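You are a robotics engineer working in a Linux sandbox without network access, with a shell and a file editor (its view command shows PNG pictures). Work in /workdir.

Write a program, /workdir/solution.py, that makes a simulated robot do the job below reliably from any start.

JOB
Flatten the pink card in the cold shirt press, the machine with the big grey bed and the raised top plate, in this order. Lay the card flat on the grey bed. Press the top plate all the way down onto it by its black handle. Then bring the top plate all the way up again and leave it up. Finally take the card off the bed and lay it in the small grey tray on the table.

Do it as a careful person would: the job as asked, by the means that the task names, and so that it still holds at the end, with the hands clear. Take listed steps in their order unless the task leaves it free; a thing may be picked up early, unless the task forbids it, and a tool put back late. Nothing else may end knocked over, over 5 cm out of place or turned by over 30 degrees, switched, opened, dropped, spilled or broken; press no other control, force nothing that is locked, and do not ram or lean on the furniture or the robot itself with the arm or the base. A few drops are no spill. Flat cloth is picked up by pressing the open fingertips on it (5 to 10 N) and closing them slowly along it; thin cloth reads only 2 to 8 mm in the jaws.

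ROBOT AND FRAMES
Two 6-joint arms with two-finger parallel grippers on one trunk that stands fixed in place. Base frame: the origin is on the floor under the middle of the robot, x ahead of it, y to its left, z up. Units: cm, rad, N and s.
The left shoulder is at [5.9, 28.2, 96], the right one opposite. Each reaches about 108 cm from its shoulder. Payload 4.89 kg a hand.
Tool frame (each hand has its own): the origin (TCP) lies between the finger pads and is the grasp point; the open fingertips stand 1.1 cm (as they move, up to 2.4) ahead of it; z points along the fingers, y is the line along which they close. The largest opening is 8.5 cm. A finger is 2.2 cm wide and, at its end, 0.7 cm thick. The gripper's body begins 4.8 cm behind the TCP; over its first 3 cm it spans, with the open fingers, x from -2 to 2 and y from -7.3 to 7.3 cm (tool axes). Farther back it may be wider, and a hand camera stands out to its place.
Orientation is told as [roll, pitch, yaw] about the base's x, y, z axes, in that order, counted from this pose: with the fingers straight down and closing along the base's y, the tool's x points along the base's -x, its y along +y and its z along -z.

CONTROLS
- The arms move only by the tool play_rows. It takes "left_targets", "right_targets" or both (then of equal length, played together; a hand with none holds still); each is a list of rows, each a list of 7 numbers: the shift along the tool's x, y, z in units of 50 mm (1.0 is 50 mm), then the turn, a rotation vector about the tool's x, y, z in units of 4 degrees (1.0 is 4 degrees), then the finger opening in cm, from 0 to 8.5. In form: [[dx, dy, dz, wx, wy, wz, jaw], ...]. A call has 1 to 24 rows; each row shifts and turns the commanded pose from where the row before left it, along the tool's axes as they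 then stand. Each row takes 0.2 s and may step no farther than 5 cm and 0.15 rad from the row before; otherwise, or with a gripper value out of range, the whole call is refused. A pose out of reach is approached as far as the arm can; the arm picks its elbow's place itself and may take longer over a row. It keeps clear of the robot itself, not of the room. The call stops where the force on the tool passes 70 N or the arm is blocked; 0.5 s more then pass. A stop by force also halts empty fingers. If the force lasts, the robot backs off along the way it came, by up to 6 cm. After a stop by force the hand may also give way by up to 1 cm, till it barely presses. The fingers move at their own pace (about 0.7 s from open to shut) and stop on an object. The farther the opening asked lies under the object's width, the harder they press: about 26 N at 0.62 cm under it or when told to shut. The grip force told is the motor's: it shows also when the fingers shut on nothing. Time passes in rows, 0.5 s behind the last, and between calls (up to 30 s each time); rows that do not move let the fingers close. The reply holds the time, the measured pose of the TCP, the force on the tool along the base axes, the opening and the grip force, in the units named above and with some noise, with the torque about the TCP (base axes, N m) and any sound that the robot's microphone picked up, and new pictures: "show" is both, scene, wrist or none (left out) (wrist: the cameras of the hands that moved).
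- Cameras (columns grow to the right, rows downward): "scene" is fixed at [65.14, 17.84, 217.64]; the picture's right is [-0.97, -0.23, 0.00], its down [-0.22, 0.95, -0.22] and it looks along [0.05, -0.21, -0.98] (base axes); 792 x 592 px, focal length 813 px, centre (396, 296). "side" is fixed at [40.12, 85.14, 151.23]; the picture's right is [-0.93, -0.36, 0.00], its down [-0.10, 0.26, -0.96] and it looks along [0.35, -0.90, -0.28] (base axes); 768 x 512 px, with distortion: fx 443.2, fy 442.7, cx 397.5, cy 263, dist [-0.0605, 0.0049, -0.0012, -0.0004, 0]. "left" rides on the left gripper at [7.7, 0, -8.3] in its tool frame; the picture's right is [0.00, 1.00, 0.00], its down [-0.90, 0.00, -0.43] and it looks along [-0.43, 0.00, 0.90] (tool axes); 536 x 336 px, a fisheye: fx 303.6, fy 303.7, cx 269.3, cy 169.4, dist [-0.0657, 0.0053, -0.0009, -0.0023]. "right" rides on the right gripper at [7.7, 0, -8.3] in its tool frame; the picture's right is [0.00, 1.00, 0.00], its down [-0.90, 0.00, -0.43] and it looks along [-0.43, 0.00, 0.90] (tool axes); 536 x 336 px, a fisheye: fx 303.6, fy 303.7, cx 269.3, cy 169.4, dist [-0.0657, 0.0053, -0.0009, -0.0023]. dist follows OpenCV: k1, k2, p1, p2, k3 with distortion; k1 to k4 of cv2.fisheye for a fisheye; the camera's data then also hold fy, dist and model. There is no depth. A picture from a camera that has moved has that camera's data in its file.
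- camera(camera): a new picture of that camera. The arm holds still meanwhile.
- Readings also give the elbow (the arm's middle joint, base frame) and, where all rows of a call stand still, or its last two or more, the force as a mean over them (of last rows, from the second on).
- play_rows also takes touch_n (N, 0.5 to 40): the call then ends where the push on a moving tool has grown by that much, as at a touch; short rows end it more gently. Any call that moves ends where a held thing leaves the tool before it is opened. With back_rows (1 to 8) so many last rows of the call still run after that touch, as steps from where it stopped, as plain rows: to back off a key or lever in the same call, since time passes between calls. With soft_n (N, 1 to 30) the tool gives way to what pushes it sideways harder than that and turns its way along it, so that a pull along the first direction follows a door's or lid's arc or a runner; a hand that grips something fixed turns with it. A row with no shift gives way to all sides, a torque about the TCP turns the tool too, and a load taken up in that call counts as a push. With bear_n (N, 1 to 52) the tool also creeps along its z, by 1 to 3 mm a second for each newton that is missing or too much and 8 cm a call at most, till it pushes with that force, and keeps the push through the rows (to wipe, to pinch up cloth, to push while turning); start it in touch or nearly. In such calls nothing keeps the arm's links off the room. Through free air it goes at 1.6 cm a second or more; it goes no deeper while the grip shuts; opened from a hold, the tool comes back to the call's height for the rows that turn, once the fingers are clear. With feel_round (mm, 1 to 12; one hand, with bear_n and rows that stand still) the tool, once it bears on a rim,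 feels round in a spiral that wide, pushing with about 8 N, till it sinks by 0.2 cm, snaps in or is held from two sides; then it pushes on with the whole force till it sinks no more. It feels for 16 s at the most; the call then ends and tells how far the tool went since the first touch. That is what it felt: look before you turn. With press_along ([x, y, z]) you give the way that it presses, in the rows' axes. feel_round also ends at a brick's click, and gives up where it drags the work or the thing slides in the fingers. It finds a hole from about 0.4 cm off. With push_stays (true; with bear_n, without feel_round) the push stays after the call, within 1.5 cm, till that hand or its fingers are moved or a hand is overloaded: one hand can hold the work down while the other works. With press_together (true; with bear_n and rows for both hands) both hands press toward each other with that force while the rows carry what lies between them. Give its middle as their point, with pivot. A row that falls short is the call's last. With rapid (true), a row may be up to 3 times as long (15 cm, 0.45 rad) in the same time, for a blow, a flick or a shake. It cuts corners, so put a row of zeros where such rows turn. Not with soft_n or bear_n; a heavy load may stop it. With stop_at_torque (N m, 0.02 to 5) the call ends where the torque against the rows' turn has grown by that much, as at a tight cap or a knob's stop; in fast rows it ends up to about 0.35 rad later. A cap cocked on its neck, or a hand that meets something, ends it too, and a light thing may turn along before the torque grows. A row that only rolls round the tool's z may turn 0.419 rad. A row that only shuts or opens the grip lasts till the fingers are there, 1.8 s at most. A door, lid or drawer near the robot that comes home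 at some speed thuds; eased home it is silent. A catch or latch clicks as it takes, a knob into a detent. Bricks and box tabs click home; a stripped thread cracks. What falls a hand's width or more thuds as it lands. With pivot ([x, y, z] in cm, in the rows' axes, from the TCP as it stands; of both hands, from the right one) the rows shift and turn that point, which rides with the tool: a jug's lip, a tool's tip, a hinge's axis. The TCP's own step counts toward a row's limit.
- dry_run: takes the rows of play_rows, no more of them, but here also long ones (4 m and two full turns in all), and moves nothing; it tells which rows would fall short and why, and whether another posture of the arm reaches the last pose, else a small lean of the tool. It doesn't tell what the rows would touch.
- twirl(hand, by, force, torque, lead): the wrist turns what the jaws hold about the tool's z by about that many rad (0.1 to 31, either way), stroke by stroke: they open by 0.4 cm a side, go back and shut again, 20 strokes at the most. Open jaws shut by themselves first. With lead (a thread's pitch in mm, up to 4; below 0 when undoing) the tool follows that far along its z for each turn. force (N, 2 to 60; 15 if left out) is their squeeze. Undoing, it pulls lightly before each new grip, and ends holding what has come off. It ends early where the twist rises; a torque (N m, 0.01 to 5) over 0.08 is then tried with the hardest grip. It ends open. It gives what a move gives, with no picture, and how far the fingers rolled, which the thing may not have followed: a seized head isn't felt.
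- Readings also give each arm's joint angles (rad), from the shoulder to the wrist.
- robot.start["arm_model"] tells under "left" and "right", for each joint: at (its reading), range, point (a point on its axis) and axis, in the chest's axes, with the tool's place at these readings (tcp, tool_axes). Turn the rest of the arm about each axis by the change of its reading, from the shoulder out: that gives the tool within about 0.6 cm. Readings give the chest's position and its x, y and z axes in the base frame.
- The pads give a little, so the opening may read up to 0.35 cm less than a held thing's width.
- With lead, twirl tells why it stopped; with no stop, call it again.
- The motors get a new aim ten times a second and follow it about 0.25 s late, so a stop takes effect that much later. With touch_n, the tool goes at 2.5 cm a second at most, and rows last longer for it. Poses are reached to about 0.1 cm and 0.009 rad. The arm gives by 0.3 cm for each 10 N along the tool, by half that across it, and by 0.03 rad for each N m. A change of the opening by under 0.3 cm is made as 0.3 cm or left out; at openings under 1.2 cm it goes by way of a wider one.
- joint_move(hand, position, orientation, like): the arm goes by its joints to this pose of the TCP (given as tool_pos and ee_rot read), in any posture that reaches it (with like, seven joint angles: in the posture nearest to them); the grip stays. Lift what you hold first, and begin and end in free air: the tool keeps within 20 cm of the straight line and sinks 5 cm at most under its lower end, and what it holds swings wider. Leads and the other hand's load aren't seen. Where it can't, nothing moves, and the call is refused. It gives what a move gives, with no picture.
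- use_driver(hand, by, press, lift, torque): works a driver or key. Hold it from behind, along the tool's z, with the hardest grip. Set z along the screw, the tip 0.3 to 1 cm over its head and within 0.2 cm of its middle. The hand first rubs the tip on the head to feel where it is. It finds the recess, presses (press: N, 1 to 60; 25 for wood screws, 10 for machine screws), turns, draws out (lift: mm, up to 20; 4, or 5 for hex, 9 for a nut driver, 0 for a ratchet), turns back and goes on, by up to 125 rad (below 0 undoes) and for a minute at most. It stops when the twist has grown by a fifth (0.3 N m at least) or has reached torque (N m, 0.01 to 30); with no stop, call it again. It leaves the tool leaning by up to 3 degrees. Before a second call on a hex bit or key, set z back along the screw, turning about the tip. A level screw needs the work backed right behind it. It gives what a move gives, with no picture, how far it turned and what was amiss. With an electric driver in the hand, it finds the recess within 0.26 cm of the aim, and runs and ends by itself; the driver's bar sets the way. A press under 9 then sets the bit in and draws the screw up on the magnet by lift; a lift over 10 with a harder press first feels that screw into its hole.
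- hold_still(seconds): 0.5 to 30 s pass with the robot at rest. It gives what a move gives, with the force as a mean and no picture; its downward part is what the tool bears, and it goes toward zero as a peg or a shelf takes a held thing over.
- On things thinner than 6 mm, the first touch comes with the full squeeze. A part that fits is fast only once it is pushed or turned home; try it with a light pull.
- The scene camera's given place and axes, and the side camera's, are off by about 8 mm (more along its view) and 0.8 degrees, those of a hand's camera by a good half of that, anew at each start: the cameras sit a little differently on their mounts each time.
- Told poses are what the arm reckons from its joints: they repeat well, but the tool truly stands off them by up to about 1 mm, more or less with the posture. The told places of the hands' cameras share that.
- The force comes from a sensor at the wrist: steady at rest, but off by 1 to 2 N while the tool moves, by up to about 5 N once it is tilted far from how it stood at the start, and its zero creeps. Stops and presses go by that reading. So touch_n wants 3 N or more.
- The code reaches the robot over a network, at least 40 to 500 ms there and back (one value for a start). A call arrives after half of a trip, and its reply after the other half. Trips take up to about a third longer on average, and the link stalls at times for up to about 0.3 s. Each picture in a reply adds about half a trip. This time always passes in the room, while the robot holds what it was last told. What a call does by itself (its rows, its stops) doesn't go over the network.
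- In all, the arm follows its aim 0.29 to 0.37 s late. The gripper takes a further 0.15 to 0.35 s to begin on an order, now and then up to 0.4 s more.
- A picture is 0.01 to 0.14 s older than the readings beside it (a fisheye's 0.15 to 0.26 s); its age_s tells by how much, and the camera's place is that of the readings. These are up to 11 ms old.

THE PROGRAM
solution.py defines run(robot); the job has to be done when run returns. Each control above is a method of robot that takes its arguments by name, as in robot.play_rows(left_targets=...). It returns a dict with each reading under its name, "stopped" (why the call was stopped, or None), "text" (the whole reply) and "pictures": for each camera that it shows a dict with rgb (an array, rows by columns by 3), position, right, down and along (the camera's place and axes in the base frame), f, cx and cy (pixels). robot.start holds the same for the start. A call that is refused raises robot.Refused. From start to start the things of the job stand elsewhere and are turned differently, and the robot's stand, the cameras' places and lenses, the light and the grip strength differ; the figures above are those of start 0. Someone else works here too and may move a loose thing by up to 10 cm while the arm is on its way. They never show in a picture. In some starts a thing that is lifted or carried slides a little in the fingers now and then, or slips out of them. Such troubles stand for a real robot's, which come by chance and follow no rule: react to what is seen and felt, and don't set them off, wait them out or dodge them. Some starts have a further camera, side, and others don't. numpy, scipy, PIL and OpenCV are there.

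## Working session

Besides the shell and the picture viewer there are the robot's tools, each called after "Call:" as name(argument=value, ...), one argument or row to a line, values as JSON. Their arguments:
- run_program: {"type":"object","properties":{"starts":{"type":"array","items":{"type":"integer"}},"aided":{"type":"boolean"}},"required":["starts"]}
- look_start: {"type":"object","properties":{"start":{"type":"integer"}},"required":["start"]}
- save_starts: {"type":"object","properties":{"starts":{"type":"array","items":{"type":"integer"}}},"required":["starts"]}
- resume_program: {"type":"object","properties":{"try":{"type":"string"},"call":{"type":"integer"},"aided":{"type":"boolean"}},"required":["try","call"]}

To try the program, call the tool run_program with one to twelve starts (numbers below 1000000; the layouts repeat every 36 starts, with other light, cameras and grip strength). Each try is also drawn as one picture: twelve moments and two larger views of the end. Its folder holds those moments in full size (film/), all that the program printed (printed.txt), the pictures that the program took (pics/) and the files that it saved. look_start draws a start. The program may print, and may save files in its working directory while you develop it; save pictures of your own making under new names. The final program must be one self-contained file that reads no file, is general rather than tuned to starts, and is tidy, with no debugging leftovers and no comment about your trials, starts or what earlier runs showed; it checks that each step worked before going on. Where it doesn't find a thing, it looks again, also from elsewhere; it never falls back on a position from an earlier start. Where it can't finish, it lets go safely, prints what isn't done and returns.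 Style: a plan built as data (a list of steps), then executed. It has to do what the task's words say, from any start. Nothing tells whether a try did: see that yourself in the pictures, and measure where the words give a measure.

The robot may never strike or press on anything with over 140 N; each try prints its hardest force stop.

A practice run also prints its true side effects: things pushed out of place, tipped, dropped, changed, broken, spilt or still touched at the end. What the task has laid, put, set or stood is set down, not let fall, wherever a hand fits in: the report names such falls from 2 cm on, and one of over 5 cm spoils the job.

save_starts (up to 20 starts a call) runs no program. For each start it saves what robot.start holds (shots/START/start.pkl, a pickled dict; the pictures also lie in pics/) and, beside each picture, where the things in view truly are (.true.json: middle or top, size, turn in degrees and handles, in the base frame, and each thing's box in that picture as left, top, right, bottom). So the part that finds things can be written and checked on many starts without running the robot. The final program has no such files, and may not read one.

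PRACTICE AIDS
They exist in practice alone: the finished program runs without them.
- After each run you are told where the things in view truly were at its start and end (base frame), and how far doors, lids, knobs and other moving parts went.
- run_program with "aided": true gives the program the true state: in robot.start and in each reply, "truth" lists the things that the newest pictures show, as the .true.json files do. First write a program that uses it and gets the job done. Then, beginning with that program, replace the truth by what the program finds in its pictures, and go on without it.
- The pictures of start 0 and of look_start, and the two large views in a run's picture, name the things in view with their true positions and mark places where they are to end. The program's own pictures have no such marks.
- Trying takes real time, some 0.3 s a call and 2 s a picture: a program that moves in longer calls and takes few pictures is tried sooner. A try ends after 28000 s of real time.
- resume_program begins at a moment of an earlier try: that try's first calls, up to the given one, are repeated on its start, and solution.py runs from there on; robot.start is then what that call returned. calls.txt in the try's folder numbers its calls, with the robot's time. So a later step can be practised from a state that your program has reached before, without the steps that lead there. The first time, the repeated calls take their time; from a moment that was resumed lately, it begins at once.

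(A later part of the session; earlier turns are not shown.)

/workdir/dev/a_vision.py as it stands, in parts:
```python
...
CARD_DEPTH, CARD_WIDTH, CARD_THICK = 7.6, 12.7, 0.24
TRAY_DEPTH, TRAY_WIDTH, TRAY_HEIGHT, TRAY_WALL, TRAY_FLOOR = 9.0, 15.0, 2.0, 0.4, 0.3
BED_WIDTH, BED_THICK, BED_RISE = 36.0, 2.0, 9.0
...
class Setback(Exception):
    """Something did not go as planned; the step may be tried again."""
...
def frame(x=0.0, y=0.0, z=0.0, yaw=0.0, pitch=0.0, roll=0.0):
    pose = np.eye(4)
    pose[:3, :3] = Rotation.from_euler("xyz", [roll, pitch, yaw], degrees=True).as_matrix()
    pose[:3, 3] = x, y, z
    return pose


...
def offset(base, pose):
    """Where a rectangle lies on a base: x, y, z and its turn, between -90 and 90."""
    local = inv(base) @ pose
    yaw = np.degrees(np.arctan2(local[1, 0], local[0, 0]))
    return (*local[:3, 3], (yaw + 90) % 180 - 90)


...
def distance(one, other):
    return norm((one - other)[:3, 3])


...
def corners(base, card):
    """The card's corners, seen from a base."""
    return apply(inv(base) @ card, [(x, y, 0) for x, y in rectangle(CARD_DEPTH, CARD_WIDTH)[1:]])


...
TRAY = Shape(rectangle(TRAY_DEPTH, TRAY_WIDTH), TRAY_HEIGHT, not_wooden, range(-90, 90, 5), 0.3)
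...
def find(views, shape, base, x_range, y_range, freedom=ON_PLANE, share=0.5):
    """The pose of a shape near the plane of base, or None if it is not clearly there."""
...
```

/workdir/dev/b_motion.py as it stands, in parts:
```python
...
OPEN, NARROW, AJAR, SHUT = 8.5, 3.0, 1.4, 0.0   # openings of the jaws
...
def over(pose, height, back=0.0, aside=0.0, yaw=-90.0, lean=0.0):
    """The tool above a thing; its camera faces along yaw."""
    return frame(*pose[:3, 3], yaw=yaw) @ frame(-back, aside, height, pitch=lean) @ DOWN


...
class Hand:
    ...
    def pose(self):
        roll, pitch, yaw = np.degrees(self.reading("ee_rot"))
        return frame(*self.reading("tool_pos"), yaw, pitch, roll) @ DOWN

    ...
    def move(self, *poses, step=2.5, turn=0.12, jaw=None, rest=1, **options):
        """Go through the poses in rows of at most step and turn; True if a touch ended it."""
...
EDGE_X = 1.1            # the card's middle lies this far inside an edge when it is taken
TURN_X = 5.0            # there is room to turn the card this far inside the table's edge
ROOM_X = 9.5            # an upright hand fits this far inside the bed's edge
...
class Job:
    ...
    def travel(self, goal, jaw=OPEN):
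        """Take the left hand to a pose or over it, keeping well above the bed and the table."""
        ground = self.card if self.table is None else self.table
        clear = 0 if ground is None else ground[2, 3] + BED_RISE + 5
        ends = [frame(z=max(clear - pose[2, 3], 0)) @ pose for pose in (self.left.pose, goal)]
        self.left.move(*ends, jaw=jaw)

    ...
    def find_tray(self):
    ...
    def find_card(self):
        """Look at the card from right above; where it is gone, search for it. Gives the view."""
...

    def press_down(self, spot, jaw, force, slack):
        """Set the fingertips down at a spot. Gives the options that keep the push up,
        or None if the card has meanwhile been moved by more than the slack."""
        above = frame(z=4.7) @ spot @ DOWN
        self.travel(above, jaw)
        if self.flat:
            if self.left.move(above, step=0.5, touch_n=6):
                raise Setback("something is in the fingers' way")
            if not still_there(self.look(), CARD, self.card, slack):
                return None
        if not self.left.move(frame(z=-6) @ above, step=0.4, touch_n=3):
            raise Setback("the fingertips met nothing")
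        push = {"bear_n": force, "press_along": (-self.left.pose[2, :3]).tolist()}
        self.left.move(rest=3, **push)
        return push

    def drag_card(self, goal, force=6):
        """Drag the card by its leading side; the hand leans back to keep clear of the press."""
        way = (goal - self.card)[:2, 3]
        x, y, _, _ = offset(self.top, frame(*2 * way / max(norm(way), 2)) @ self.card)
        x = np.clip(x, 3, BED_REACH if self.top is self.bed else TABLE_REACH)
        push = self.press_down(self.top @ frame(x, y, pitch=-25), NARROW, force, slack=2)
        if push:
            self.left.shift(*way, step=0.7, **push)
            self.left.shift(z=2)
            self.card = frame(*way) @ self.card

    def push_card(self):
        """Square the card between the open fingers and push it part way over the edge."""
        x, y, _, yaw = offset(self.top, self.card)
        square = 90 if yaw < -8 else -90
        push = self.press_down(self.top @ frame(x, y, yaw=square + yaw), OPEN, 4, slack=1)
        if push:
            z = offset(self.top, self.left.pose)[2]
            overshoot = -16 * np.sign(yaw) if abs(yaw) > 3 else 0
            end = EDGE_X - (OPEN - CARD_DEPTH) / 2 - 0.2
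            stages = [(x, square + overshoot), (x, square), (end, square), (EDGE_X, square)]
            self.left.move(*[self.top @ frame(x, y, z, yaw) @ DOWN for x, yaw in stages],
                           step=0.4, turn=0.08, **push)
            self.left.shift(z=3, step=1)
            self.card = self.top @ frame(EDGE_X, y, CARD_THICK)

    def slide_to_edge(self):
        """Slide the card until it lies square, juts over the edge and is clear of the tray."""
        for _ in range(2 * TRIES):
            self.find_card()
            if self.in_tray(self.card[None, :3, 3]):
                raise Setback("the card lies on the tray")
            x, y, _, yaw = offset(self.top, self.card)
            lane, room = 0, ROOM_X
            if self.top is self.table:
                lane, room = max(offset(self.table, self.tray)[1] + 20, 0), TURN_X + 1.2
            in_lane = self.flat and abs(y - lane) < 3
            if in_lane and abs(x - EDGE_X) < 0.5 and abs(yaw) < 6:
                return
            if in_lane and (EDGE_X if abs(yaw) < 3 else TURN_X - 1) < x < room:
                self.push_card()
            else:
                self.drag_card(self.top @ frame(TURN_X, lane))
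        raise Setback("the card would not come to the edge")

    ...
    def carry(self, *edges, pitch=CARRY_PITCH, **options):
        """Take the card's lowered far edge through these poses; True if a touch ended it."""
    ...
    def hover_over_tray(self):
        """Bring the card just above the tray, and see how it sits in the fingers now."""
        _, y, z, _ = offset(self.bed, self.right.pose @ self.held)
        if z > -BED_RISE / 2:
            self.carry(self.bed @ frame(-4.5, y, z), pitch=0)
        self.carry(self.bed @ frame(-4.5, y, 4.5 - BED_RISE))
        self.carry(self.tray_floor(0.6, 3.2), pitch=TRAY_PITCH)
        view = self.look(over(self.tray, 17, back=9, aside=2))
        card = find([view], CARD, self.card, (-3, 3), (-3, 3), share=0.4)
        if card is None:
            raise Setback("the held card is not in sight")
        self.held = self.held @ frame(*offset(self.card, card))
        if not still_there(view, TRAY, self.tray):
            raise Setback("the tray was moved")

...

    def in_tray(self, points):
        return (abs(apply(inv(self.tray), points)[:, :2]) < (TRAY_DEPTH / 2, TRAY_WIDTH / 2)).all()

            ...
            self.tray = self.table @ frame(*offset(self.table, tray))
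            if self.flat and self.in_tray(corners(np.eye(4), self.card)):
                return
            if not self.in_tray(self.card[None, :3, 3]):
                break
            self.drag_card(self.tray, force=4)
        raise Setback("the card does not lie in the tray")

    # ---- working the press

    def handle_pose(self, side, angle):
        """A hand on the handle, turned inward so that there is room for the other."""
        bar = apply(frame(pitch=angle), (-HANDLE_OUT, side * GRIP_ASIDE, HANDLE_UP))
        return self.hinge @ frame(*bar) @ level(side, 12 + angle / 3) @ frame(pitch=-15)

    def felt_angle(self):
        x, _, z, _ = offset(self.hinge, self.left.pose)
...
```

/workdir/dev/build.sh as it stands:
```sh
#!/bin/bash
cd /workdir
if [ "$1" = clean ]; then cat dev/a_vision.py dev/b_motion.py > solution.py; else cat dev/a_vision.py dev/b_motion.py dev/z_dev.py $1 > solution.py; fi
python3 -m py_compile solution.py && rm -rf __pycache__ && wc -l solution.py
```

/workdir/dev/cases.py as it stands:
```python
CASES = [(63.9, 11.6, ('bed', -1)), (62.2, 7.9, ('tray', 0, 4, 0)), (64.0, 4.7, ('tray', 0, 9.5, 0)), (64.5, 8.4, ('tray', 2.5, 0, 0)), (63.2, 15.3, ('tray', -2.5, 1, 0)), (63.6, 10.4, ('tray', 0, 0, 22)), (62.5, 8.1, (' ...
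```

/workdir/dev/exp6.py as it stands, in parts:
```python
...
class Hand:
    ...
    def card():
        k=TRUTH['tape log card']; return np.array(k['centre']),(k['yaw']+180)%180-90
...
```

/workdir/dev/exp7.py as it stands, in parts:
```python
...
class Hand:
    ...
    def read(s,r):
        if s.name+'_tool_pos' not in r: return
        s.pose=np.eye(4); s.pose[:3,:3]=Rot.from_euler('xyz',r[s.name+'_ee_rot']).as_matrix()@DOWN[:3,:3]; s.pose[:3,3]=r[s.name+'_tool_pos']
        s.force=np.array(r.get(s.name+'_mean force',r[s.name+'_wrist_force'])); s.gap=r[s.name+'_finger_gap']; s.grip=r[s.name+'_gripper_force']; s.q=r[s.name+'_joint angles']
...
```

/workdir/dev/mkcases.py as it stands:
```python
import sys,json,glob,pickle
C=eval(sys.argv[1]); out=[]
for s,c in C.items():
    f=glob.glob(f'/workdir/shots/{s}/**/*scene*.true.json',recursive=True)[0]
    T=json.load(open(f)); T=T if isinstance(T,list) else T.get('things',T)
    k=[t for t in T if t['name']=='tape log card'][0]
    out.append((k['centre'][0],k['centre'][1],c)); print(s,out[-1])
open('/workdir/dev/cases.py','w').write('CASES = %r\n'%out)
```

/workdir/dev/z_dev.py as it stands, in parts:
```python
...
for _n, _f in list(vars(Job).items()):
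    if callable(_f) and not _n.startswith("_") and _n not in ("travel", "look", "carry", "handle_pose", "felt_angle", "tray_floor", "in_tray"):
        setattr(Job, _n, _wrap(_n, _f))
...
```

```bash
cd /workdir && for s in 0 1 4 10 28; do echo "=== $s"; awk '/release_card/{f=1} f' runs/016_start$s/log.txt | grep -v "search\|fit card\|CAM\|find_card t\|retire\|let_go" | head -22 | cut -c1-170; done
```

```text
=== 0
#75 release_card t=165 r p=[ 60.09 -10.9   91.77] F=[ 1.4 -3.  -0.3] gap=1.4 g=0.1 
#76 release_card t=168 r p=[ 57.09 -10.83  93.51] F=[ 1.9 -3.1 -0.6] gap=1.4 g=0.1 
   == card [ 63.05 -11.25  87.66  -1.59] err [ 0.05  0.05  0.12 -0.59] ('flat', False, 'tilt 11 true', 11)
      fit tray 1 share 0.81 [ 63.09 -14.86  87.92  -0.84] tilt 0.0
#82 press_down t=184 l p=[ 63.14 -13.28 100.  ] F=[ 1.1 -0.4 -0.1] gap=3.04 g=0.1 
#83 press_down t=190 l p=[ 63.06 -13.2   90.41] F=[ 1.3 -0.3  0.3] gap=3.04 g=0.0 ('touch_n', 3) 
#84 press_down t=192 l p=[ 63.07 -13.24  90.15] F=[ 1.8 -0.3  1.3] gap=3.04 g=0.1 ('touch_n', 3) TOUCH
#85 press_down t=193 l p=[ 63.07 -13.24  90.1 ] F=[ 1.5 -0.2  3.7] gap=3.04 g=0.0 ('bear_n', 4) 
#86 drag_card t=196 l p=[ 63.07 -16.84  89.54] F=[1.1 0.1 1.9] gap=3.04 g=0.1 ('bear_n', 4) 
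#87 drag_card t=197 l p=[ 63.08 -16.86  91.41] F=[ 1.8 -0.4 -0.7] gap=3.04 g=0.1 
   == card [ 63.07 -11.78  87.64  -1.46] err [ 0.07  0.02  0.1  -0.46] ('flat', False, 'tilt 11 true', 11)
      fit tray 1 share 0.80 [ 63.13 -15.35  87.92  -0.67] tilt 0.0
#94 press_down t=212 l p=[ 63.06 -13.71  99.91] F=[ 1.9 -0.7  0.5] gap=2.99 g=0.0 
#95 press_down t=218 l p=[ 63.05 -13.7   90.4 ] F=[ 1.1 -0.1  0.2] gap=2.99 g=0.0 ('touch_n', 3) 
#96 press_down t=219 l p=[ 63.05 -13.71  90.13] F=[ 1.6 -0.5  1.3] gap=2.99 g=0.1 ('touch_n', 3) TOUCH
#97 press_down t=221 l p=[ 63.04 -13.72  90.09] F=[ 1.7 -0.3  4.1] gap=2.99 g=0.6 ('bear_n', 4) 
#98 drag_card t=223 l p=[ 63.   -17.3   90.05] F=[1.4 1.  4.6] gap=3.04 g=0.8 ('bear_n', 4) 
#99 drag_card t=225 l p=[ 63.11 -17.3   91.83] F=[ 1.3 -0.6 -0.5] gap=2.99 g=0.0 
   == card [ 63.02 -15.29  87.62  -1.27] err [ 0.02  0.01  0.08 -0.27] ('flat', False, 'tilt 11 true', 11)
      fit tray 1 share 0.70 [ 63.1  -18.85  87.92  -0.76] tilt 0.0
#103 press_down t=236 l p=[ 62.99 -17.31  99.94] F=[ 2.  -0.9 -0.1] gap=3.04 g=0.0 
#104 press_down t=242 l p=[ 63.12 -17.27  90.54] F=[ 1.5 -0.4 -0.2] gap=3.04 g=0.0 ('touch_n', 3) 
=== 1
#76 release_card t=142 r p=[60.21 -5.35 91.63] F=[-1.1  1.1 -2.3] gap=1.4 g=0.0 
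#77 release_card t=144 r p=[57.17 -5.38 93.33] F=[-0.7  0.9 -2.4] gap=1.4 g=0.1 
   == card [62.91 -4.73 87.65  1.63] err [ 0.09 -0.18  0.01 -0.37] ('flat', False, 'tilt 16 true', 14)
      fit tray 1 share 0.71 [ 62.93 -14.88  87.94  -0.87] tilt 0.0
SETBACK check_in_tray the card does not lie in the tray
#85 find_tray t=165 l p=[ 59.83  -1.76 109.95] F=[-0.4  0.1  0. ] gap=8.52 g=0.0 
      fit tray 1 share 0.51 [ 62.99 -14.81  87.94  -0.18] tilt 0.0
#88 find_tray t=170 l p=[ 63.05 -14.86  99.94] F=[-0.2  0.1  0. ] gap=8.52 g=0.0 
      fit tray 1 share 0.79 [ 63.04 -14.8   87.94  -0.61] tilt 0.0
   == tray [ 63.04 -14.8   87.94  -0.61] err [ 0.04  0.2  -0.06 -0.61] 
   == card [62.91 -4.74 87.69  1.62] err [ 0.09 -0.16  0.05 -0.38] ('flat', False, 'tilt 15 true', 14)
#94 press_down t=178 l p=[62.6  -2.8  99.94] F=[-0.5  0.6  0.6] gap=3.0 g=0.1 
#95 press_down t=184 l p=[62.37 -2.77 90.63] F=[-0.5  0.6  0.5] gap=3.0 g=0.1 ('touch_n', 3) 
#96 press_down t=185 l p=[62.38 -2.81 90.17] F=[-0.5  0.3  1.2] gap=3.0 g=0.6 ('touch_n', 3) TOUCH
#97 press_down t=186 l p=[62.38 -2.83 90.1 ] F=[-1.4  1.1  6.2] gap=3.0 g=0.1 ('bear_n', 6) 
#98 drag_card t=190 l p=[60.5   7.05 88.6 ] F=[ 0.7 -2.3  4.7] gap=3.04 g=0.1 ('bear_n', 6) 
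#99 drag_card t=191 l p=[60.41  7.13 90.37] F=[-0.6  0.5 -0.3] gap=3.0 g=0.1 
   == card [62.9  -4.71 87.63  1.72] err [ 0.09 -0.2  -0.01 -0.28] ('flat', False, 'tilt 15 true', 14)
#106 press_down t=204 l p=[62.52 -2.74 99.98] F=[-0.8  0.2 -0.1] gap=3.0 g=0.1 
#107 press_down t=209 l p=[62.46 -2.73 90.37] F=[-0.6  0.3  0.5] gap=3.0 g=0.0 ('touch_n', 3) 
#108 press_down t=211 l p=[62.46 -2.76 90.14] F=[-0.4  0.3  1.3] gap=3.0 g=0.2 ('touch_n', 3) TOUCH
#109 press_down t=212 l p=[62.46 -2.76 90.09] F=[-0.9  1.3  5.4] gap=3.0 g=0.1 ('bear_n', 6) 
=== 4
#77 release_card t=155 r p=[ 62.64 -14.81  90.88] F=[-2.  -0.7 -0.2] gap=1.4 g=0.1 
#78 release_card t=158 r p=[ 59.63 -14.92  92.6 ] F=[-1.7 -1.  -0.9] gap=1.4 g=0.1 
   == card [ 66.02 -14.95  87.82   0.12] err [-0.02 -0.05  0.08  0.12] ('flat', False, 'tilt 21 true', 21)
      fit tray 1 share 0.71 [ 63.16 -14.85  88.    -0.5 ] tilt 0.0
#84 press_down t=173 l p=[ 64.06 -14.85 100.03] F=[ 0.  -1.4  2.3] gap=3.05 g=0.1 
#85 press_down t=178 l p=[ 64.01 -14.85  90.54] F=[-0.3 -0.9  1.6] gap=3.0 g=0.2 ('touch_n', 3) 
#86 press_down t=180 l p=[ 64.01 -14.84  89.59] F=[-0.1 -1.3  2.8] gap=3.05 g=0.3 ('touch_n', 3) TOUCH
#87 press_down t=181 l p=[ 64.   -14.84  89.58] F=[ 0.6 -1.6  4.2] gap=3.05 g=0.5 ('bear_n', 4) 
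#88 drag_card t=183 l p=[ 61.14 -14.8   89.34] F=[ 0.7 -1.3  1.6] gap=3.05 g=0.1 ('bear_n', 4) 
#89 drag_card t=184 l p=[ 61.12 -14.79  91.3 ] F=[-0.1 -1.3  0.9] gap=3.05 g=0.1 
   == card [ 66.04 -14.95  87.83  -0.13] err [-0.04 -0.05  0.09 -0.13] ('flat', False, 'tilt 20 true', 21)
      fit tray 1 share 0.61 [ 63.17 -14.89  88.    -0.54] tilt 0.0
#93 press_down t=194 l p=[ 63.98 -14.9  100.06] F=[-0.4 -1.8  1.6] gap=2.95 g=0.1 
#94 press_down t=199 l p=[ 64.15 -14.96  90.54] F=[-0.3 -1.7  2.1] gap=2.95 g=0.1 ('touch_n', 3) 
#95 press_down t=201 l p=[ 64.2  -14.94  89.67] F=[ 0.2 -1.4  2.5] gap=2.95 g=0.0 ('touch_n', 3) TOUCH
#96 press_down t=202 l p=[ 64.2  -14.94  89.66] F=[ 0.5 -1.3  4.8] gap=2.95 g=0.4 ('bear_n', 4) 
#97 drag_card t=204 l p=[ 61.35 -14.83  89.44] F=[-0.1 -1.4  1.8] gap=2.95 g=0.1 ('bear_n', 4) 
#98 drag_card t=205 l p=[ 61.35 -14.82  91.4 ] F=[-0.1 -0.8  1.1] gap=2.95 g=0.1 
   == card [ 66.05 -14.97  87.82  -0.07] err [-0.05 -0.03  0.08 -0.07] ('flat', False, 'tilt 21 true', 21)
      fit tray 1 share 0.61 [ 63.2  -14.88  88.    -0.46] tilt 0.0
#102 press_down t=215 l p=[ 64.04 -14.94 100.04] F=[-0.2 -0.7  1.7] gap=3.05 g=0.1 
#103 press_down t=221 l p=[ 64.01 -14.91  90.43] F=[ 0.2 -1.5  1.5] gap=3.05 g=0.0 ('touch_n', 3) 
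=== 10
#75 release_card t=160 r p=[57.67 -8.79 91.53] F=[0.9 0.9 0.5] gap=1.4 g=0.1 
#76 release_card t=162 r p=[54.58 -8.85 93.29] F=[ 1.7  0.2 -0.4] gap=1.4 g=0.1 
   == card [60.39 -8.88 88.48 -0.05] err [ 0.11 -0.12  0.24 -0.05] ('flat', False, 'tilt 0 true', 2)
      fit tray 1 share 0.57 [62.97 -9.86 88.05 -0.11] tilt 0.0
#82 press_down t=178 l p=[ 62.26  -9.54 100.09] F=[1.2 1.3 0. ] gap=3.01 g=0.0 
#83 press_down t=184 l p=[62.22 -9.64 90.59] F=[0.2 1.3 2.2] gap=3.01 g=0.2 ('touch_n', 3) 
#84 press_down t=185 l p=[62.19 -9.65 90.59] F=[0.  1.  2.2] gap=3.01 g=0.0 ('touch_n', 3) TOUCH
#85 press_down t=187 l p=[62.19 -9.65 90.57] F=[0.3 0.8 3.3] gap=3.01 g=0.6 ('bear_n', 4) 
#86 drag_card t=189 l p=[ 64.74 -10.55  89.95] F=[ 0.6  0.7 -0.1] gap=3.01 g=0.1 ('bear_n', 4) 
#87 drag_card t=190 l p=[ 64.75 -10.58  92.  ] F=[ 1.6  0.4 -0.2] gap=3.01 g=0.1 
   == card [60.68 -8.84 87.92 -0.16] err [ 0.02 -0.16  0.28 -0.16] ('flat', False, 'tilt 18 true', 19)
      fit tray 1 share 0.67 [62.93 -9.86 88.05  0.13] tilt 0.0
#91 press_down t=201 l p=[ 62.51  -9.66 100.08] F=[1.3 0.6 0.2] gap=2.95 g=0.0 
#92 press_down t=206 l p=[62.46 -9.69 90.49] F=[1.7 1.  0.7] gap=2.95 g=0.0 ('touch_n', 3) 
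#93 press_down t=208 l p=[62.43 -9.7  89.59] F=[1.6 1.1 1.3] gap=2.95 g=0.0 ('touch_n', 3) TOUCH
#94 press_down t=210 l p=[62.43 -9.71 89.57] F=[1.4 1.  4.2] gap=2.95 g=0.5 ('bear_n', 4) 
#95 drag_card t=212 l p=[ 64.64 -10.73  88.97] F=[0.5 0.3 0. ] gap=2.95 g=0.2 ('bear_n', 4) 
#96 drag_card t=213 l p=[ 64.67 -10.73  90.97] F=[ 1.1  0.4 -0.7] gap=2.95 g=0.0 
   == card [60.71 -8.83 87.91 -0.18] err [-0.01 -0.17  0.27 -0.18] ('flat', False, 'tilt 18 true', 19)
      fit tray 1 share 0.70 [62.95 -9.85 88.05  0.01] tilt 0.0
#100 press_down t=223 l p=[ 62.51  -9.69 100.06] F=[1.9 0.7 0.8] gap=2.95 g=0.1 
#101 press_down t=229 l p=[62.45 -9.67 90.5 ] F=[0.6 1.5 0.6] gap=2.95 g=0.2 ('touch_n', 3) 
=== 28
#78 release_card t=165 r p=[ 60.45 -15.97  91.77] F=[ 0.7 -0.3  0.8] gap=1.4 g=0.1 
#79 release_card t=167 r p=[ 57.61 -17.05  93.54] F=[ 0.3 -0.4  1. ] gap=1.4 g=0.1 
   == card [ 62.19 -14.92  88.73  18.36] err [0.15 0.14 0.49 0.36] ('flat', False, 'tilt 1 true', 1)
      fit tray 1 share 0.69 [ 63.12 -14.89  88.24   0.67] tilt 0.0
#85 press_down t=182 l p=[ 63.18 -14.9  100.26] F=[1.1 0.9 0.7] gap=2.97 g=0.0 
#86 press_down t=188 l p=[ 63.12 -14.91  90.77] F=[0.6 1.1 1.8] gap=2.97 g=0.1 ('touch_n', 3) 
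#87 press_down t=189 l p=[ 63.09 -14.91  90.76] F=[1.1 1.2 1.8] gap=2.97 g=0.1 ('touch_n', 3) TOUCH
#88 press_down t=190 l p=[ 63.09 -14.92  90.75] F=[1.3 1.4 4. ] gap=2.97 g=0.1 ('bear_n', 4) 
#89 drag_card t=192 l p=[ 63.97 -14.85  90.74] F=[-0.6  1.4  3.4] gap=2.97 g=0.5 ('bear_n', 4) 
#90 drag_card t=193 l p=[ 64.04 -14.81  92.63] F=[ 0.7  1.3 -0.6] gap=2.97 g=0.1 
   == card [ 62.94 -14.91  88.71  18.06] err [0.19 0.13 0.47 0.06] ('flat', False, 'tilt 0 true', 1)
      fit tray 1 share 0.71 [ 63.85 -14.9   88.24   0.82] tilt 0.0
#94 press_down t=203 l p=[ 63.87 -14.89 100.24] F=[0.9 1.4 0.6] gap=3.05 g=0.0 
#95 press_down t=209 l p=[ 63.68 -14.91  90.88] F=[0.6 2.  0.7] gap=3.05 g=0.1 ('touch_n', 3) 
#96 press_down t=210 l p=[ 63.69 -14.93  90.75] F=[0.  1.6 1.1] gap=3.05 g=0.2 ('touch_n', 3) TOUCH
#97 press_down t=211 l p=[ 63.66 -14.89  90.74] F=[0.5 1.8 4.3] gap=3.05 g=0.2 ('bear_n', 4) 
#98 drag_card t=213 l p=[ 64.56 -14.82  90.74] F=[-0.7  2.   4.7] gap=3.05 g=0.4 ('bear_n', 4) 
#99 drag_card t=214 l p=[ 64.61 -14.91  92.52] F=[ 0.4  1.7 -0.1] gap=3.05 g=0.1 
   == card [ 63.79 -14.87  88.71  17.74] err [0.13 0.1  0.47 0.74] ('flat', False, 'tilt 0 true', 1)
      fit tray 1 share 0.71 [ 64.72 -14.88  88.24   0.73] tilt 0.0
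#103 press_down t=224 l p=[ 64.71 -14.89 100.27] F=[-0.4  1.2  0.8] gap=3.0 g=0.0 
#104 press_down t=230 l p=[ 64.64 -14.9   90.75] F=[0.8 0.9 0.9] gap=3.0 g=0.1 ('touch_n', 3) TOUCH
```

```bash
cd /workdir && cp dev/b_motion.py dev/b_motion_v1.txt && python3 - <<'E'
p='dev/b_motion.py'; s=open(p).read()
def rep(a,b):
    global s
    assert s.count(a)==1,(s.count(a),a); s=s.replace(a,b)
rep('''    def drag_card(self, goal, force=6):''','''    def drag_card(self, goal):''')
rep('''NARROW, force, slack=2)''','''NARROW, 6, slack=2)''')
rep('''    def slide_to_edge(self):
''','''    def sweep_rim(self):
        """With a finger's back just above the tray's rim, push a card that rests on it:
        into the tray, or out to the left if its middle lies there."""
        walls = [self.tray @ frame(yaw=90 * turn) @ frame(size / 2 - TRAY_WALL)
                 for turn, size in enumerate([TRAY_DEPTH, TRAY_WIDTH] * 2)]
        side = np.argmax([corners(wall, self.card)[:, 0].max() for wall in walls])
        wall, yaw = walls[side], 0 if side % 2 else -90
        if offset(wall, self.card)[0] > 0:
            if side != 1:
                raise Setback("the card lies out of reach beside the tray")
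            wall = wall @ frame(2, yaw=180)
        x, y, _ = corners(wall, self.card).T
        aside = 0.6 * np.average(y, weights=np.maximum(x, 0.01))
        if side == 0:
            aside = min(aside, offset(wall, self.bed)[1] - BED_WIDTH / 2 - 2.5)
        self.press_down(self.table @ frame(TURN_X, self.lane() + 5, yaw=yaw), AJAR, 3)
        height = self.left.pose[2, 3] - wall[2, 3] + TRAY_HEIGHT + 0.2
        start, end = (over(wall @ frame(x, aside), height, yaw=yaw) for x in (x.max() + 2.4, 0.6))
        self.travel(start, AJAR)
        if self.left.move(start, end, step=0.4, touch_n=5):
            raise Setback("something is in the fingers' way")
        self.left.move(frame(z=1.5) @ start, step=1)
        self.find_tray()

    def lane(self):
        """Where along the table's edge the card is clear of the tray."""
        return max(offset(self.table, self.tray)[1] + 20, 0)

    def slide_to_edge(self):
''')
rep('''            if self.in_tray(self.card[None, :3, 3]):
                raise Setback("the card lies on the tray")
            x, y, _, yaw = offset(self.top, self.card)
            lane, room = 0, ROOM_X
            if self.top is self.table:
                lane, room = max(offset(self.table, self.tray)[1] + 20, 0), TURN_X + 1.2
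            in_lane = self.flat and abs(y - lane) < 3
            if in_lane and abs(x - EDGE_X) < 0.5 and abs(yaw) < 6:
                return
            if in_lane and (EDGE_X if abs(yaw) < 3 else TURN_X - 1) < x < room:
                self.push_card()
''','''            if self.in_tray():
                raise Setback("the card already lies in the tray")
            x, y, _, yaw = offset(self.top, self.card)
            lane, room = (0, ROOM_X) if self.top is self.bed else (self.lane(), TURN_X + 1.2)
            in_lane = self.flat and abs(y - lane) < 3
            if in_lane and abs(x - EDGE_X) < 0.5 and abs(yaw) < 6:
                return
            if not self.flat and distance(self.card, self.tray) < (TRAY_WIDTH + CARD_WIDTH) / 2:
                self.sweep_rim()
            elif in_lane and (EDGE_X if abs(yaw) < 3 else TURN_X - 1) < x < room:
                self.push_card()
''')
rep('''    def press_down(self, spot, jaw, force, slack):''','''    def press_down(self, spot, jaw, force, slack=1):''')
rep('''OPEN, 4, slack=1)''','''OPEN, 4)''')
rep('''        self.carry(self.bed @ frame(-4.5, y, 4.5 - BED_RISE))
''','''        self.carry(self.bed @ frame(-6.5, y, 4.5 - BED_RISE))
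''')
a=s.index('    def in_tray(self, points):'); b=s.index('    # ---- working the press')
s=s[:a]+'''    def in_tray(self):
        reach = abs(corners(self.tray, self.card)[:, :2])
        return self.flat and (reach < (TRAY_DEPTH / 2, TRAY_WIDTH / 2)).all()

    def check_in_tray(self):
        tray = find([self.find_card()], TRAY, self.tray, (-11, 11), (-11, 11), share=0.3)
        if tray is not None:
            self.tray = self.table @ frame(*offset(self.table, tray))
        if tray is None or not self.in_tray():
            raise Setback("the card does not lie flat in the tray")

'''+s[b:]
open(p,'w').write(s)
p='dev/z_dev.py'; s=open(p).read()
rep('"tray_floor", "in_tray")','"tray_floor", "in_tray", "lane")')
open(p,'w').write(s)
E
python3 dev/mkcases.py '{22:("bed",-0.5),0:("tray",0,4,0),1:("tray",0,9.5,0),4:("tray",2.5,0,0),10:("tray",-2.5,1,0),28:("tray",0,0,22),2:("bed",-1.5),3:("bed",0)}' && dev/build.sh "dev/test_drop.py dev/cases.py"
```

```text
22 (63.9, 11.6, ('bed', -0.5))
0 (62.2, 7.9, ('tray', 0, 4, 0))
1 (64.0, 4.7, ('tray', 0, 9.5, 0))
4 (64.5, 8.4, ('tray', 2.5, 0, 0))
10 (63.2, 15.3, ('tray', -2.5, 1, 0))
28 (63.6, 10.4, ('tray', 0, 0, 22))
2 (62.5, 8.1, ('bed', -1.5))
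3 (61.2, 15.2, ('bed', 0))
986 solution.py
```

```bash
cd /workdir && python3 - <<'E'
p='dev/b_motion.py'; s=open(p).read()
def rep(a,b):
    global s
    assert s.count(a)==1,(s.count(a),a); s=s.replace(a,b)
rep("TRAY_HEIGHT + 0.2","TRAY_HEIGHT + CARD_THICK / 2")
rep('''        if self.left.move(start, end, step=0.4, touch_n=5):
''','''        if any(self.left.move(pose, step=0.4, touch_n=5) for pose in (start, end)):
''')
open(p,'w').write(s)
E
dev/build.sh "dev/test_drop.py dev/cases.py"
```

```text
986 solution.py
```

Call:
run_program(
  starts=[0,1,4,10,28,22,2,3],
  aided=true,
)

```text
start 0: the program ran to its end; ended at 290 s after 130 calls; force stops 0; side effects: none; picture: runs/017_start0/film.png
truly, at the start (base frame, cm): tape log card middle [62.2, 7.9, 86.1], turned -89.0 degrees; shirt press bed top [87.0, 4.0, 95.0], turned -90.0 degrees; shirt press platen middle [95.1, 4.0, 117.4], turned to 55.0 degrees (shut 0.0, open 55.0); blank badge tray top [63.0, -15.0, 86.3], turned -90.0 degrees; old notes cassette middle [64.0, -32.0, 86.4], turned -85.0 degrees; blank badge tray middle [63.0, -15.0, 87.0], turned -90.0 degrees; badge press lever middle [92.5, -36.0, 126.8], turned to -0.0 degrees (shut 0.0, open 60.0); scrap tape reel middle [66.0, -49.0, 86.5], turned 15.0 degrees
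truly, at the end (base frame, cm): tape log card middle [62.8, -14.1, 86.4], turned -90.0 degrees; shirt press bed top [87.0, 4.0, 95.0], turned -90.0 degrees; shirt press platen middle [95.1, 4.0, 117.4], turned to 55.0 degrees (shut 0.0, open 55.0); blank badge tray top [63.0, -15.0, 86.3], turned -90.0 degrees; old notes cassette middle [64.0, -32.0, 86.4], turned -85.0 degrees; scrap tape reel middle [66.0, -49.0, 86.5], turned 15.0 degrees; blank badge tray middle [63.0, -15.0, 87.0], turned -90.0 degrees; bulk eraser switch middle [76.0, -59.0, 90.3], turned to -0.0 degrees (shut 0.0, open 50.0)
truly, parts that move: shirt press platen turns from 0 (shut) to 55 (open) degrees: 55 at the start, 55 to 55 on the way, 55 at the end; badge press lever turns from 0 (shut) to 60 (open) degrees: -0 at the start, -0 to -0 on the way, -0 at the end; bulk eraser switch turns from 0 (shut) to 50 (open) degrees: -0 at the start, -0 to -0 on the way, -0 at the end; badge press ram slides from 0 (shut) to 52 (open) mm: 0 at the start, 0 to 0 on the way, 0 at the end; shirt press switch turns from 0 (shut) to 50 (open) degrees: -0 at the start, -0 to -0 on the way, -0 at the end
case tray [0, 4, 0] landed [-0.3  3.7  0.1] -92.0 1
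Setback in check_in_tray: the card does not lie flat in the tray
Setback in acts: the card already lies in the tray
Done: the card was pressed and lies in the tray.

start 1: the program ran to its end; ended at 394 s after 195 calls; force stops 0; side effects: none; picture: runs/017_start1/film.png
truly, at the start (base frame, cm): tape log card middle [64.0, 4.7, 86.1], turned 108.0 degrees; shirt press bed top [87.0, 4.0, 95.0], turned -90.0 degrees; shirt press platen middle [95.1, 4.0, 117.4], turned to 55.0 degrees (shut 0.0, open 55.0); blank badge tray top [63.0, -15.0, 86.3], turned -90.0 degrees; old notes cassette middle [64.0, -32.0, 86.4], turned -85.0 degrees; blank badge tray middle [63.0, -15.0, 87.0], turned -90.0 degrees; badge press lever middle [92.5, -36.0, 126.8], turned to -0.0 degrees (shut 0.0, open 60.0); scrap tape reel middle [66.0, -49.0, 86.5], turned 15.0 degrees
truly, at the end (base frame, cm): tape log card middle [63.0, -14.9, 86.4], turned 91.0 degrees; shirt press bed top [87.0, 4.0, 95.0], turned -90.0 degrees; shirt press platen middle [95.1, 4.0, 117.4], turned to 55.0 degrees (shut 0.0, open 55.0); blank badge tray top [63.1, -15.0, 86.3], turned -90.0 degrees; old notes cassette middle [64.0, -32.0, 86.4], turned -85.0 degrees; scrap tape reel middle [66.0, -49.0, 86.5], turned 15.0 degrees; blank badge tray middle [63.1, -15.0, 87.0], turned -90.0 degrees
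truly, parts that move: shirt press platen turns from 0 (shut) to 55 (open) degrees: 55 at the start, 55 to 55 on the way, 55 at the end; badge press lever turns from 0 (shut) to 60 (open) degrees: -0 at the start, -0 to -0 on the way, -0 at the end; bulk eraser switch turns from 0 (shut) to 50 (open) degrees: -0 at the start, -0 to -0 on the way, -0 at the end; badge press ram slides from 0 (shut) to 52 (open) mm: 0 at the start, 0 to 0 on the way, 0 at the end; shirt press switch turns from 0 (shut) to 50 (open) degrees: -0 at the start, -0 to -0 on the way, -0 at the end
case tray [0, 9.5, 0] landed [ 0.2  9.8 -0.5] 91.0 14
Setback in check_in_tray: the card does not lie flat in the tray
Done: the card was pressed and lies in the tray.

start 4: the program ran to its end; ended at 254 s after 119 calls; force stops 0; side effects: none; picture: runs/017_start4/film.png
truly, at the start (base frame, cm): tape log card middle [64.5, 8.4, 86.1], turned 79.0 degrees; shirt press bed top [87.0, 4.0, 95.0], turned -90.0 degrees; shirt press platen middle [95.1, 4.0, 117.4], turned to 55.0 degrees (shut 0.0, open 55.0); blank badge tray top [63.0, -15.0, 86.3], turned -90.0 degrees; old notes cassette middle [64.0, -32.0, 86.4], turned -85.0 degrees; blank badge tray middle [63.0, -15.0, 87.0], turned -90.0 degrees; badge press lever middle [92.5, -36.0, 126.8], turned to -0.0 degrees (shut 0.0, open 60.0); scrap tape reel middle [66.0, -49.0, 86.5], turned 15.0 degrees
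truly, at the end (base frame, cm): tape log card middle [63.1, -15.0, 86.4], turned 91.0 degrees; shirt press bed top [87.0, 4.0, 95.0], turned -90.0 degrees; shirt press platen middle [95.1, 4.0, 117.4], turned to 55.0 degrees (shut 0.0, open 55.0); blank badge tray top [62.9, -15.0, 86.3], turned -90.0 degrees; old notes cassette middle [64.0, -32.0, 86.4], turned -85.0 degrees; scrap tape reel middle [66.0, -49.0, 86.5], turned 15.0 degrees; blank badge tray middle [62.9, -15.0, 87.0], turned -90.0 degrees
truly, parts that move: shirt press platen turns from 0 (shut) to 55 (open) degrees: 55 at the start, 55 to 55 on the way, 55 at the end; badge press lever turns from 0 (shut) to 60 (open) degrees: -0 at the start, -0 to -0 on the way, -0 at the end; bulk eraser switch turns from 0 (shut) to 50 (open) degrees: -0 at the start, -0 to -0 on the way, -0 at the end; badge press ram slides from 0 (shut) to 52 (open) mm: 0 at the start, 0 to 0 on the way, 0 at the end; shirt press switch turns from 0 (shut) to 50 (open) degrees: -0 at the start, -0 to -0 on the way, -0 at the end
case tray [2.5, 0, 0] landed [ 2.7 -0.1 -0.4] 90.0 21
Setback in check_in_tray: the card does not lie flat in the tray
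Setback in acts: the left hand could not reach
Done: the card was pressed and lies in the tray.

start 10: the program ran to its end; ended at 1235 s after 520 calls; force stops 0; side effects: none; picture: runs/017_start10/film.png
truly, at the start (base frame, cm): tape log card middle [63.2, 15.3, 86.1], turned 89.0 degrees; shirt press bed top [87.0, 9.0, 95.0], turned -90.0 degrees; shirt press platen middle [95.1, 9.0, 117.4], turned to 55.0 degrees (shut 0.0, open 55.0); blank badge tray top [63.0, -10.0, 86.3], turned -90.0 degrees; old notes cassette middle [64.0, -27.0, 86.4], turned -85.0 degrees; badge press lever middle [92.5, -31.0, 126.8], turned to -0.0 degrees (shut 0.0, open 60.0); scrap tape reel middle [66.0, -44.0, 86.5], turned 15.0 degrees; blank badge tray middle [63.0, -10.0, 87.0], turned -90.0 degrees
truly, at the end (base frame, cm): tape log card middle [62.6, -9.1, 86.4], turned 90.0 degrees; shirt press bed top [87.0, 9.0, 95.0], turned -90.0 degrees; shirt press platen middle [95.1, 9.0, 117.4], turned to 55.0 degrees (shut 0.0, open 55.0); blank badge tray top [63.1, -9.9, 86.3], turned -90.0 degrees; old notes cassette middle [64.0, -27.0, 86.4], turned -85.0 degrees; scrap tape reel middle [66.0, -44.0, 86.5], turned 15.0 degrees; blank badge tray middle [63.1, -9.9, 87.0], turned -90.0 degrees; bulk eraser switch middle [76.0, -54.0, 90.3], turned to -0.0 degrees (shut 0.0, open 50.0); sticky tape reel middle [66.2, -64.0, 86.5], turned 25.0 degrees
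truly, parts that move: shirt press platen turns from 0 (shut) to 55 (open) degrees: 55 at the start, 55 to 55 on the way, 55 at the end; badge press lever turns from 0 (shut) to 60 (open) degrees: -0 at the start, -0 to -0 on the way, -0 at the end; bulk eraser switch turns from 0 (shut) to 50 (open) degrees: -0 at the start, -0 to -0 on the way, -0 at the end; shirt press switch turns from 0 (shut) to 50 (open) degrees: -0 at the start, -0 to -0 on the way, -0 at the end; badge press ram slides from 0 (shut) to 52 (open) mm: 0 at the start, 0 to 0 on the way, 0 at the end
case tray [-2.5, 1, 0] landed [-2.   0.8 -0.6] 90.0 18
Setback in check_in_tray: the card does not lie flat in the tray
Setback in acts: the card would not come to the edge
Setback in check_in_tray: the card does not lie flat in the tray
Setback in acts: the card would not come to the edge
Setback in check_in_tray: the card does not lie flat in the tray
Setback in acts: the card already lies in the tray
Done: the card was pressed and lies in the tray.

start 28: the program ran to its end; ended at 346 s after 156 calls; force stops 0; side effects: none; picture: runs/017_start28/film.png
truly, at the start (base frame, cm): tape log card middle [63.6, 10.4, 86.1], turned -111.0 degrees; shirt press bed top [87.0, 4.0, 95.0], turned -90.0 degrees; shirt press platen middle [95.1, 4.0, 117.4], turned to 55.0 degrees (shut 0.0, open 55.0); blank badge tray top [63.0, -15.0, 86.3], turned -90.0 degrees; old notes cassette middle [64.0, -32.0, 86.4], turned -85.0 degrees; blank badge tray middle [63.0, -15.0, 87.0], turned -90.0 degrees; badge press lever middle [92.5, -36.0, 126.8], turned to -0.0 degrees (shut 0.0, open 60.0); scrap tape reel middle [66.0, -49.0, 86.5], turned 15.0 degrees
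truly, at the end (base frame, cm): tape log card middle [63.1, -15.6, 86.4], turned -86.0 degrees; shirt press bed top [87.0, 4.0, 95.0], turned -90.0 degrees; shirt press platen middle [95.1, 4.0, 117.4], turned to 55.0 degrees (shut 0.0, open 55.0); blank badge tray top [63.1, -15.0, 86.3], turned -90.0 degrees; old notes cassette middle [64.0, -32.0, 86.4], turned -85.0 degrees; scrap tape reel middle [66.0, -49.0, 86.5], turned 15.0 degrees; blank badge tray middle [63.1, -15.0, 87.0], turned -90.0 degrees; bulk eraser switch middle [76.0, -59.0, 90.3], turned to -0.0 degrees (shut 0.0, open 50.0)
truly, parts that move: shirt press platen turns from 0 (shut) to 55 (open) degrees: 55 at the start, 55 to 55 on the way, 55 at the end; badge press lever turns from 0 (shut) to 60 (open) degrees: -0 at the start, -0 to -0 on the way, -0 at the end; bulk eraser switch turns from 0 (shut) to 50 (open) degrees: -0 at the start, -0 to -0 on the way, -0 at the end; badge press ram slides from 0 (shut) to 52 (open) mm: 0 at the start, 0 to 0 on the way, 0 at the end; shirt press switch turns from 0 (shut) to 50 (open) degrees: -0 at the start, -0 to -0 on the way, -0 at the end
case tray [0, 0, 22] landed [-1.1 -0.2 -0. ] -71.0 1
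Setback in check_in_tray: the card does not lie flat in the tray
Setback in acts: the card already lies in the tray
Done: the card was pressed and lies in the tray.

start 22: the program ran to its end; ended at 921 s after 393 calls; force stops 0; side effects: card was dropped, not set down; card doesn't lie flat; picture: runs/017_start22/film.png
truly, at the start (base frame, cm): tape log card middle [63.9, 11.6, 86.1], turned -90.0 degrees; shirt press bed top [87.0, 9.0, 95.0], turned -90.0 degrees; shirt press platen middle [95.1, 9.0, 117.4], turned to 55.0 degrees (shut 0.0, open 55.0); blank badge tray top [63.0, -10.0, 86.3], turned -90.0 degrees; old notes cassette middle [64.0, -27.0, 86.4], turned -85.0 degrees; badge press lever middle [92.5, -31.0, 126.8], turned to -0.0 degrees (shut 0.0, open 60.0); scrap tape reel middle [66.0, -44.0, 86.5], turned 15.0 degrees; blank badge tray middle [63.0, -10.0, 87.0], turned -90.0 degrees
truly, at the end (base frame, cm): tape log card middle [67.6, 9.9, 87.9], turned -90.0 degrees; shirt press bed top [87.0, 9.0, 95.0], turned -90.0 degrees; shirt press platen middle [95.1, 9.0, 117.4], turned to 55.0 degrees (shut 0.0, open 55.0); blank badge tray top [63.0, -10.0, 86.3], turned -90.0 degrees; old notes cassette middle [64.0, -27.0, 86.4], turned -85.0 degrees; scrap tape reel middle [66.0, -44.0, 86.5], turned 15.0 degrees; blank badge tray middle [63.0, -10.0, 87.0], turned -90.0 degrees; bulk eraser switch middle [76.0, -54.0, 90.3], turned to -0.0 degrees (shut 0.0, open 50.0); sticky tape reel middle [66.2, -64.0, 86.5], turned 25.0 degrees
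truly, parts that move: shirt press platen turns from 0 (shut) to 55 (open) degrees: 55 at the start, 55 to 55 on the way, 55 at the end; badge press lever turns from 0 (shut) to 60 (open) degrees: -0 at the start, -0 to -0 on the way, -0 at the end; bulk eraser switch turns from 0 (shut) to 50 (open) degrees: -0 at the start, -0 to -0 on the way, -0 at the end; shirt press switch turns from 0 (shut) to 50 (open) degrees: -0 at the start, -0 to -0 on the way, -0 at the end; badge press ram slides from 0 (shut) to 52 (open) mm: 0 at the start, 0 to 0 on the way, 0 at the end
case bed [-0.5] landed [-2.7  0.7 -7.2] -90.0 153
Setback in check_on_bed: the card does not lie flat on the bed
Setback in acts: the card would not come to the edge
Setback in check_on_bed: the card does not lie flat on the bed
Setback in acts: the card would not come to the edge
Setback in check_on_bed: the card does not lie flat on the bed
Setback in acts: the card would not come to the edge
Setback in check_on_bed: the card does not lie flat on the bed
Not done: lay the card flat on the bed; move the hands clear.

start 2: the program ran to its end; ended at 263 s after 118 calls; force stops 0; side effects: none; picture: runs/017_start2/film.png
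truly, at the start (base frame, cm): tape log card middle [62.5, 8.1, 86.1], turned -10.0 degrees; shirt press bed top [87.0, -1.0, 95.0], turned -90.0 degrees; shirt press platen middle [95.1, -1.0, 117.4], turned to 55.0 degrees (shut 0.0, open 55.0); blank badge tray top [63.0, -20.0, 86.3], turned -90.0 degrees; blank badge tray middle [63.0, -20.0, 87.0], turned -90.0 degrees; old notes cassette middle [64.0, -37.0, 86.4], turned -85.0 degrees; badge press lever middle [92.5, -41.0, 126.8], turned to -0.0 degrees (shut 0.0, open 60.0)
truly, at the end (base frame, cm): 
truly, parts that move: shirt press platen turns from 0 (shut) to 55 (open) degrees: 55 at the start, 55 to 55 on the way, 55 at the end; badge press lever turns from 0 (shut) to 60 (open) degrees: -0 at the start, -0 to -0 on the way, -0 at the end; badge press ram slides from 0 (shut) to 52 (open) mm: 0 at the start, 0 to 0 on the way, 0 at the end; shirt press switch turns from 0 (shut) to 50 (open) degrees: -0 at the start, -0 to -0 on the way, -0 at the end
case bed [-1.5] landed [-5.1  1.9  3.2] -90.0 25
Setback in check_on_bed: the card does not lie flat on the bed
Done: the card was pressed and lies in the tray.

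start 3: the program ran to its end; ended at 231 s after 119 calls; force stops 0; side effects: none; picture: runs/017_start3/film.png
truly, at the start (base frame, cm): tape log card middle [61.2, 15.2, 86.1], turned -59.0 degrees; shirt press bed top [87.0, 9.0, 95.0], turned -90.0 degrees; shirt press platen middle [95.1, 9.0, 117.4], turned to 55.0 degrees (shut 0.0, open 55.0); blank badge tray top [63.0, -10.0, 86.3], turned -90.0 degrees; old notes cassette middle [64.0, -27.0, 86.4], turned -85.0 degrees; badge press lever middle [92.5, -31.0, 126.8], turned to -0.0 degrees (shut 0.0, open 60.0); scrap tape reel middle [66.0, -44.0, 86.5], turned 15.0 degrees; blank badge tray middle [63.0, -10.0, 87.0], turned -90.0 degrees
truly, at the end (base frame, cm): tape log card middle [78.0, 8.9, 95.1], turned -89.0 degrees; shirt press bed top [87.0, 9.0, 95.0], turned -90.0 degrees; shirt press platen middle [95.1, 9.0, 117.4], turned to 55.0 degrees (shut 0.0, open 55.0); blank badge tray top [63.0, -10.0, 86.3], turned -90.0 degrees; old notes cassette middle [64.0, -27.0, 86.4], turned -85.0 degrees; scrap tape reel middle [66.0, -44.0, 86.5], turned 15.0 degrees; blank badge tray middle [63.0, -10.0, 87.0], turned -90.0 degrees; bulk eraser switch middle [76.0, -54.0, 90.3], turned to -0.0 degrees (shut 0.0, open 50.0); sticky tape reel middle [66.2, -64.0, 86.5], turned 25.0 degrees
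truly, parts that move: shirt press platen turns from 0 (shut) to 55 (open) degrees: 55 at the start, 55 to 55 on the way, 55 at the end; badge press lever turns from 0 (shut) to 60 (open) degrees: -0 at the start, -0 to -0 on the way, -0 at the end; bulk eraser switch turns from 0 (shut) to 50 (open) degrees: -0 at the start, -0 to -0 on the way, -0 at the end; badge press ram slides from 0 (shut) to 52 (open) mm: 0 at the start, 0 to 0 on the way, 0 at the end; shirt press switch turns from 0 (shut) to 50 (open) degrees: -0 at the start, -0 to -0 on the way, -0 at the end
case bed [0] landed [-9.6  2.  -8.9] -91.0 0
Setback in check_on_bed: the card does not lie flat on the bed
Done: the card was pressed and lies in the tray.
```

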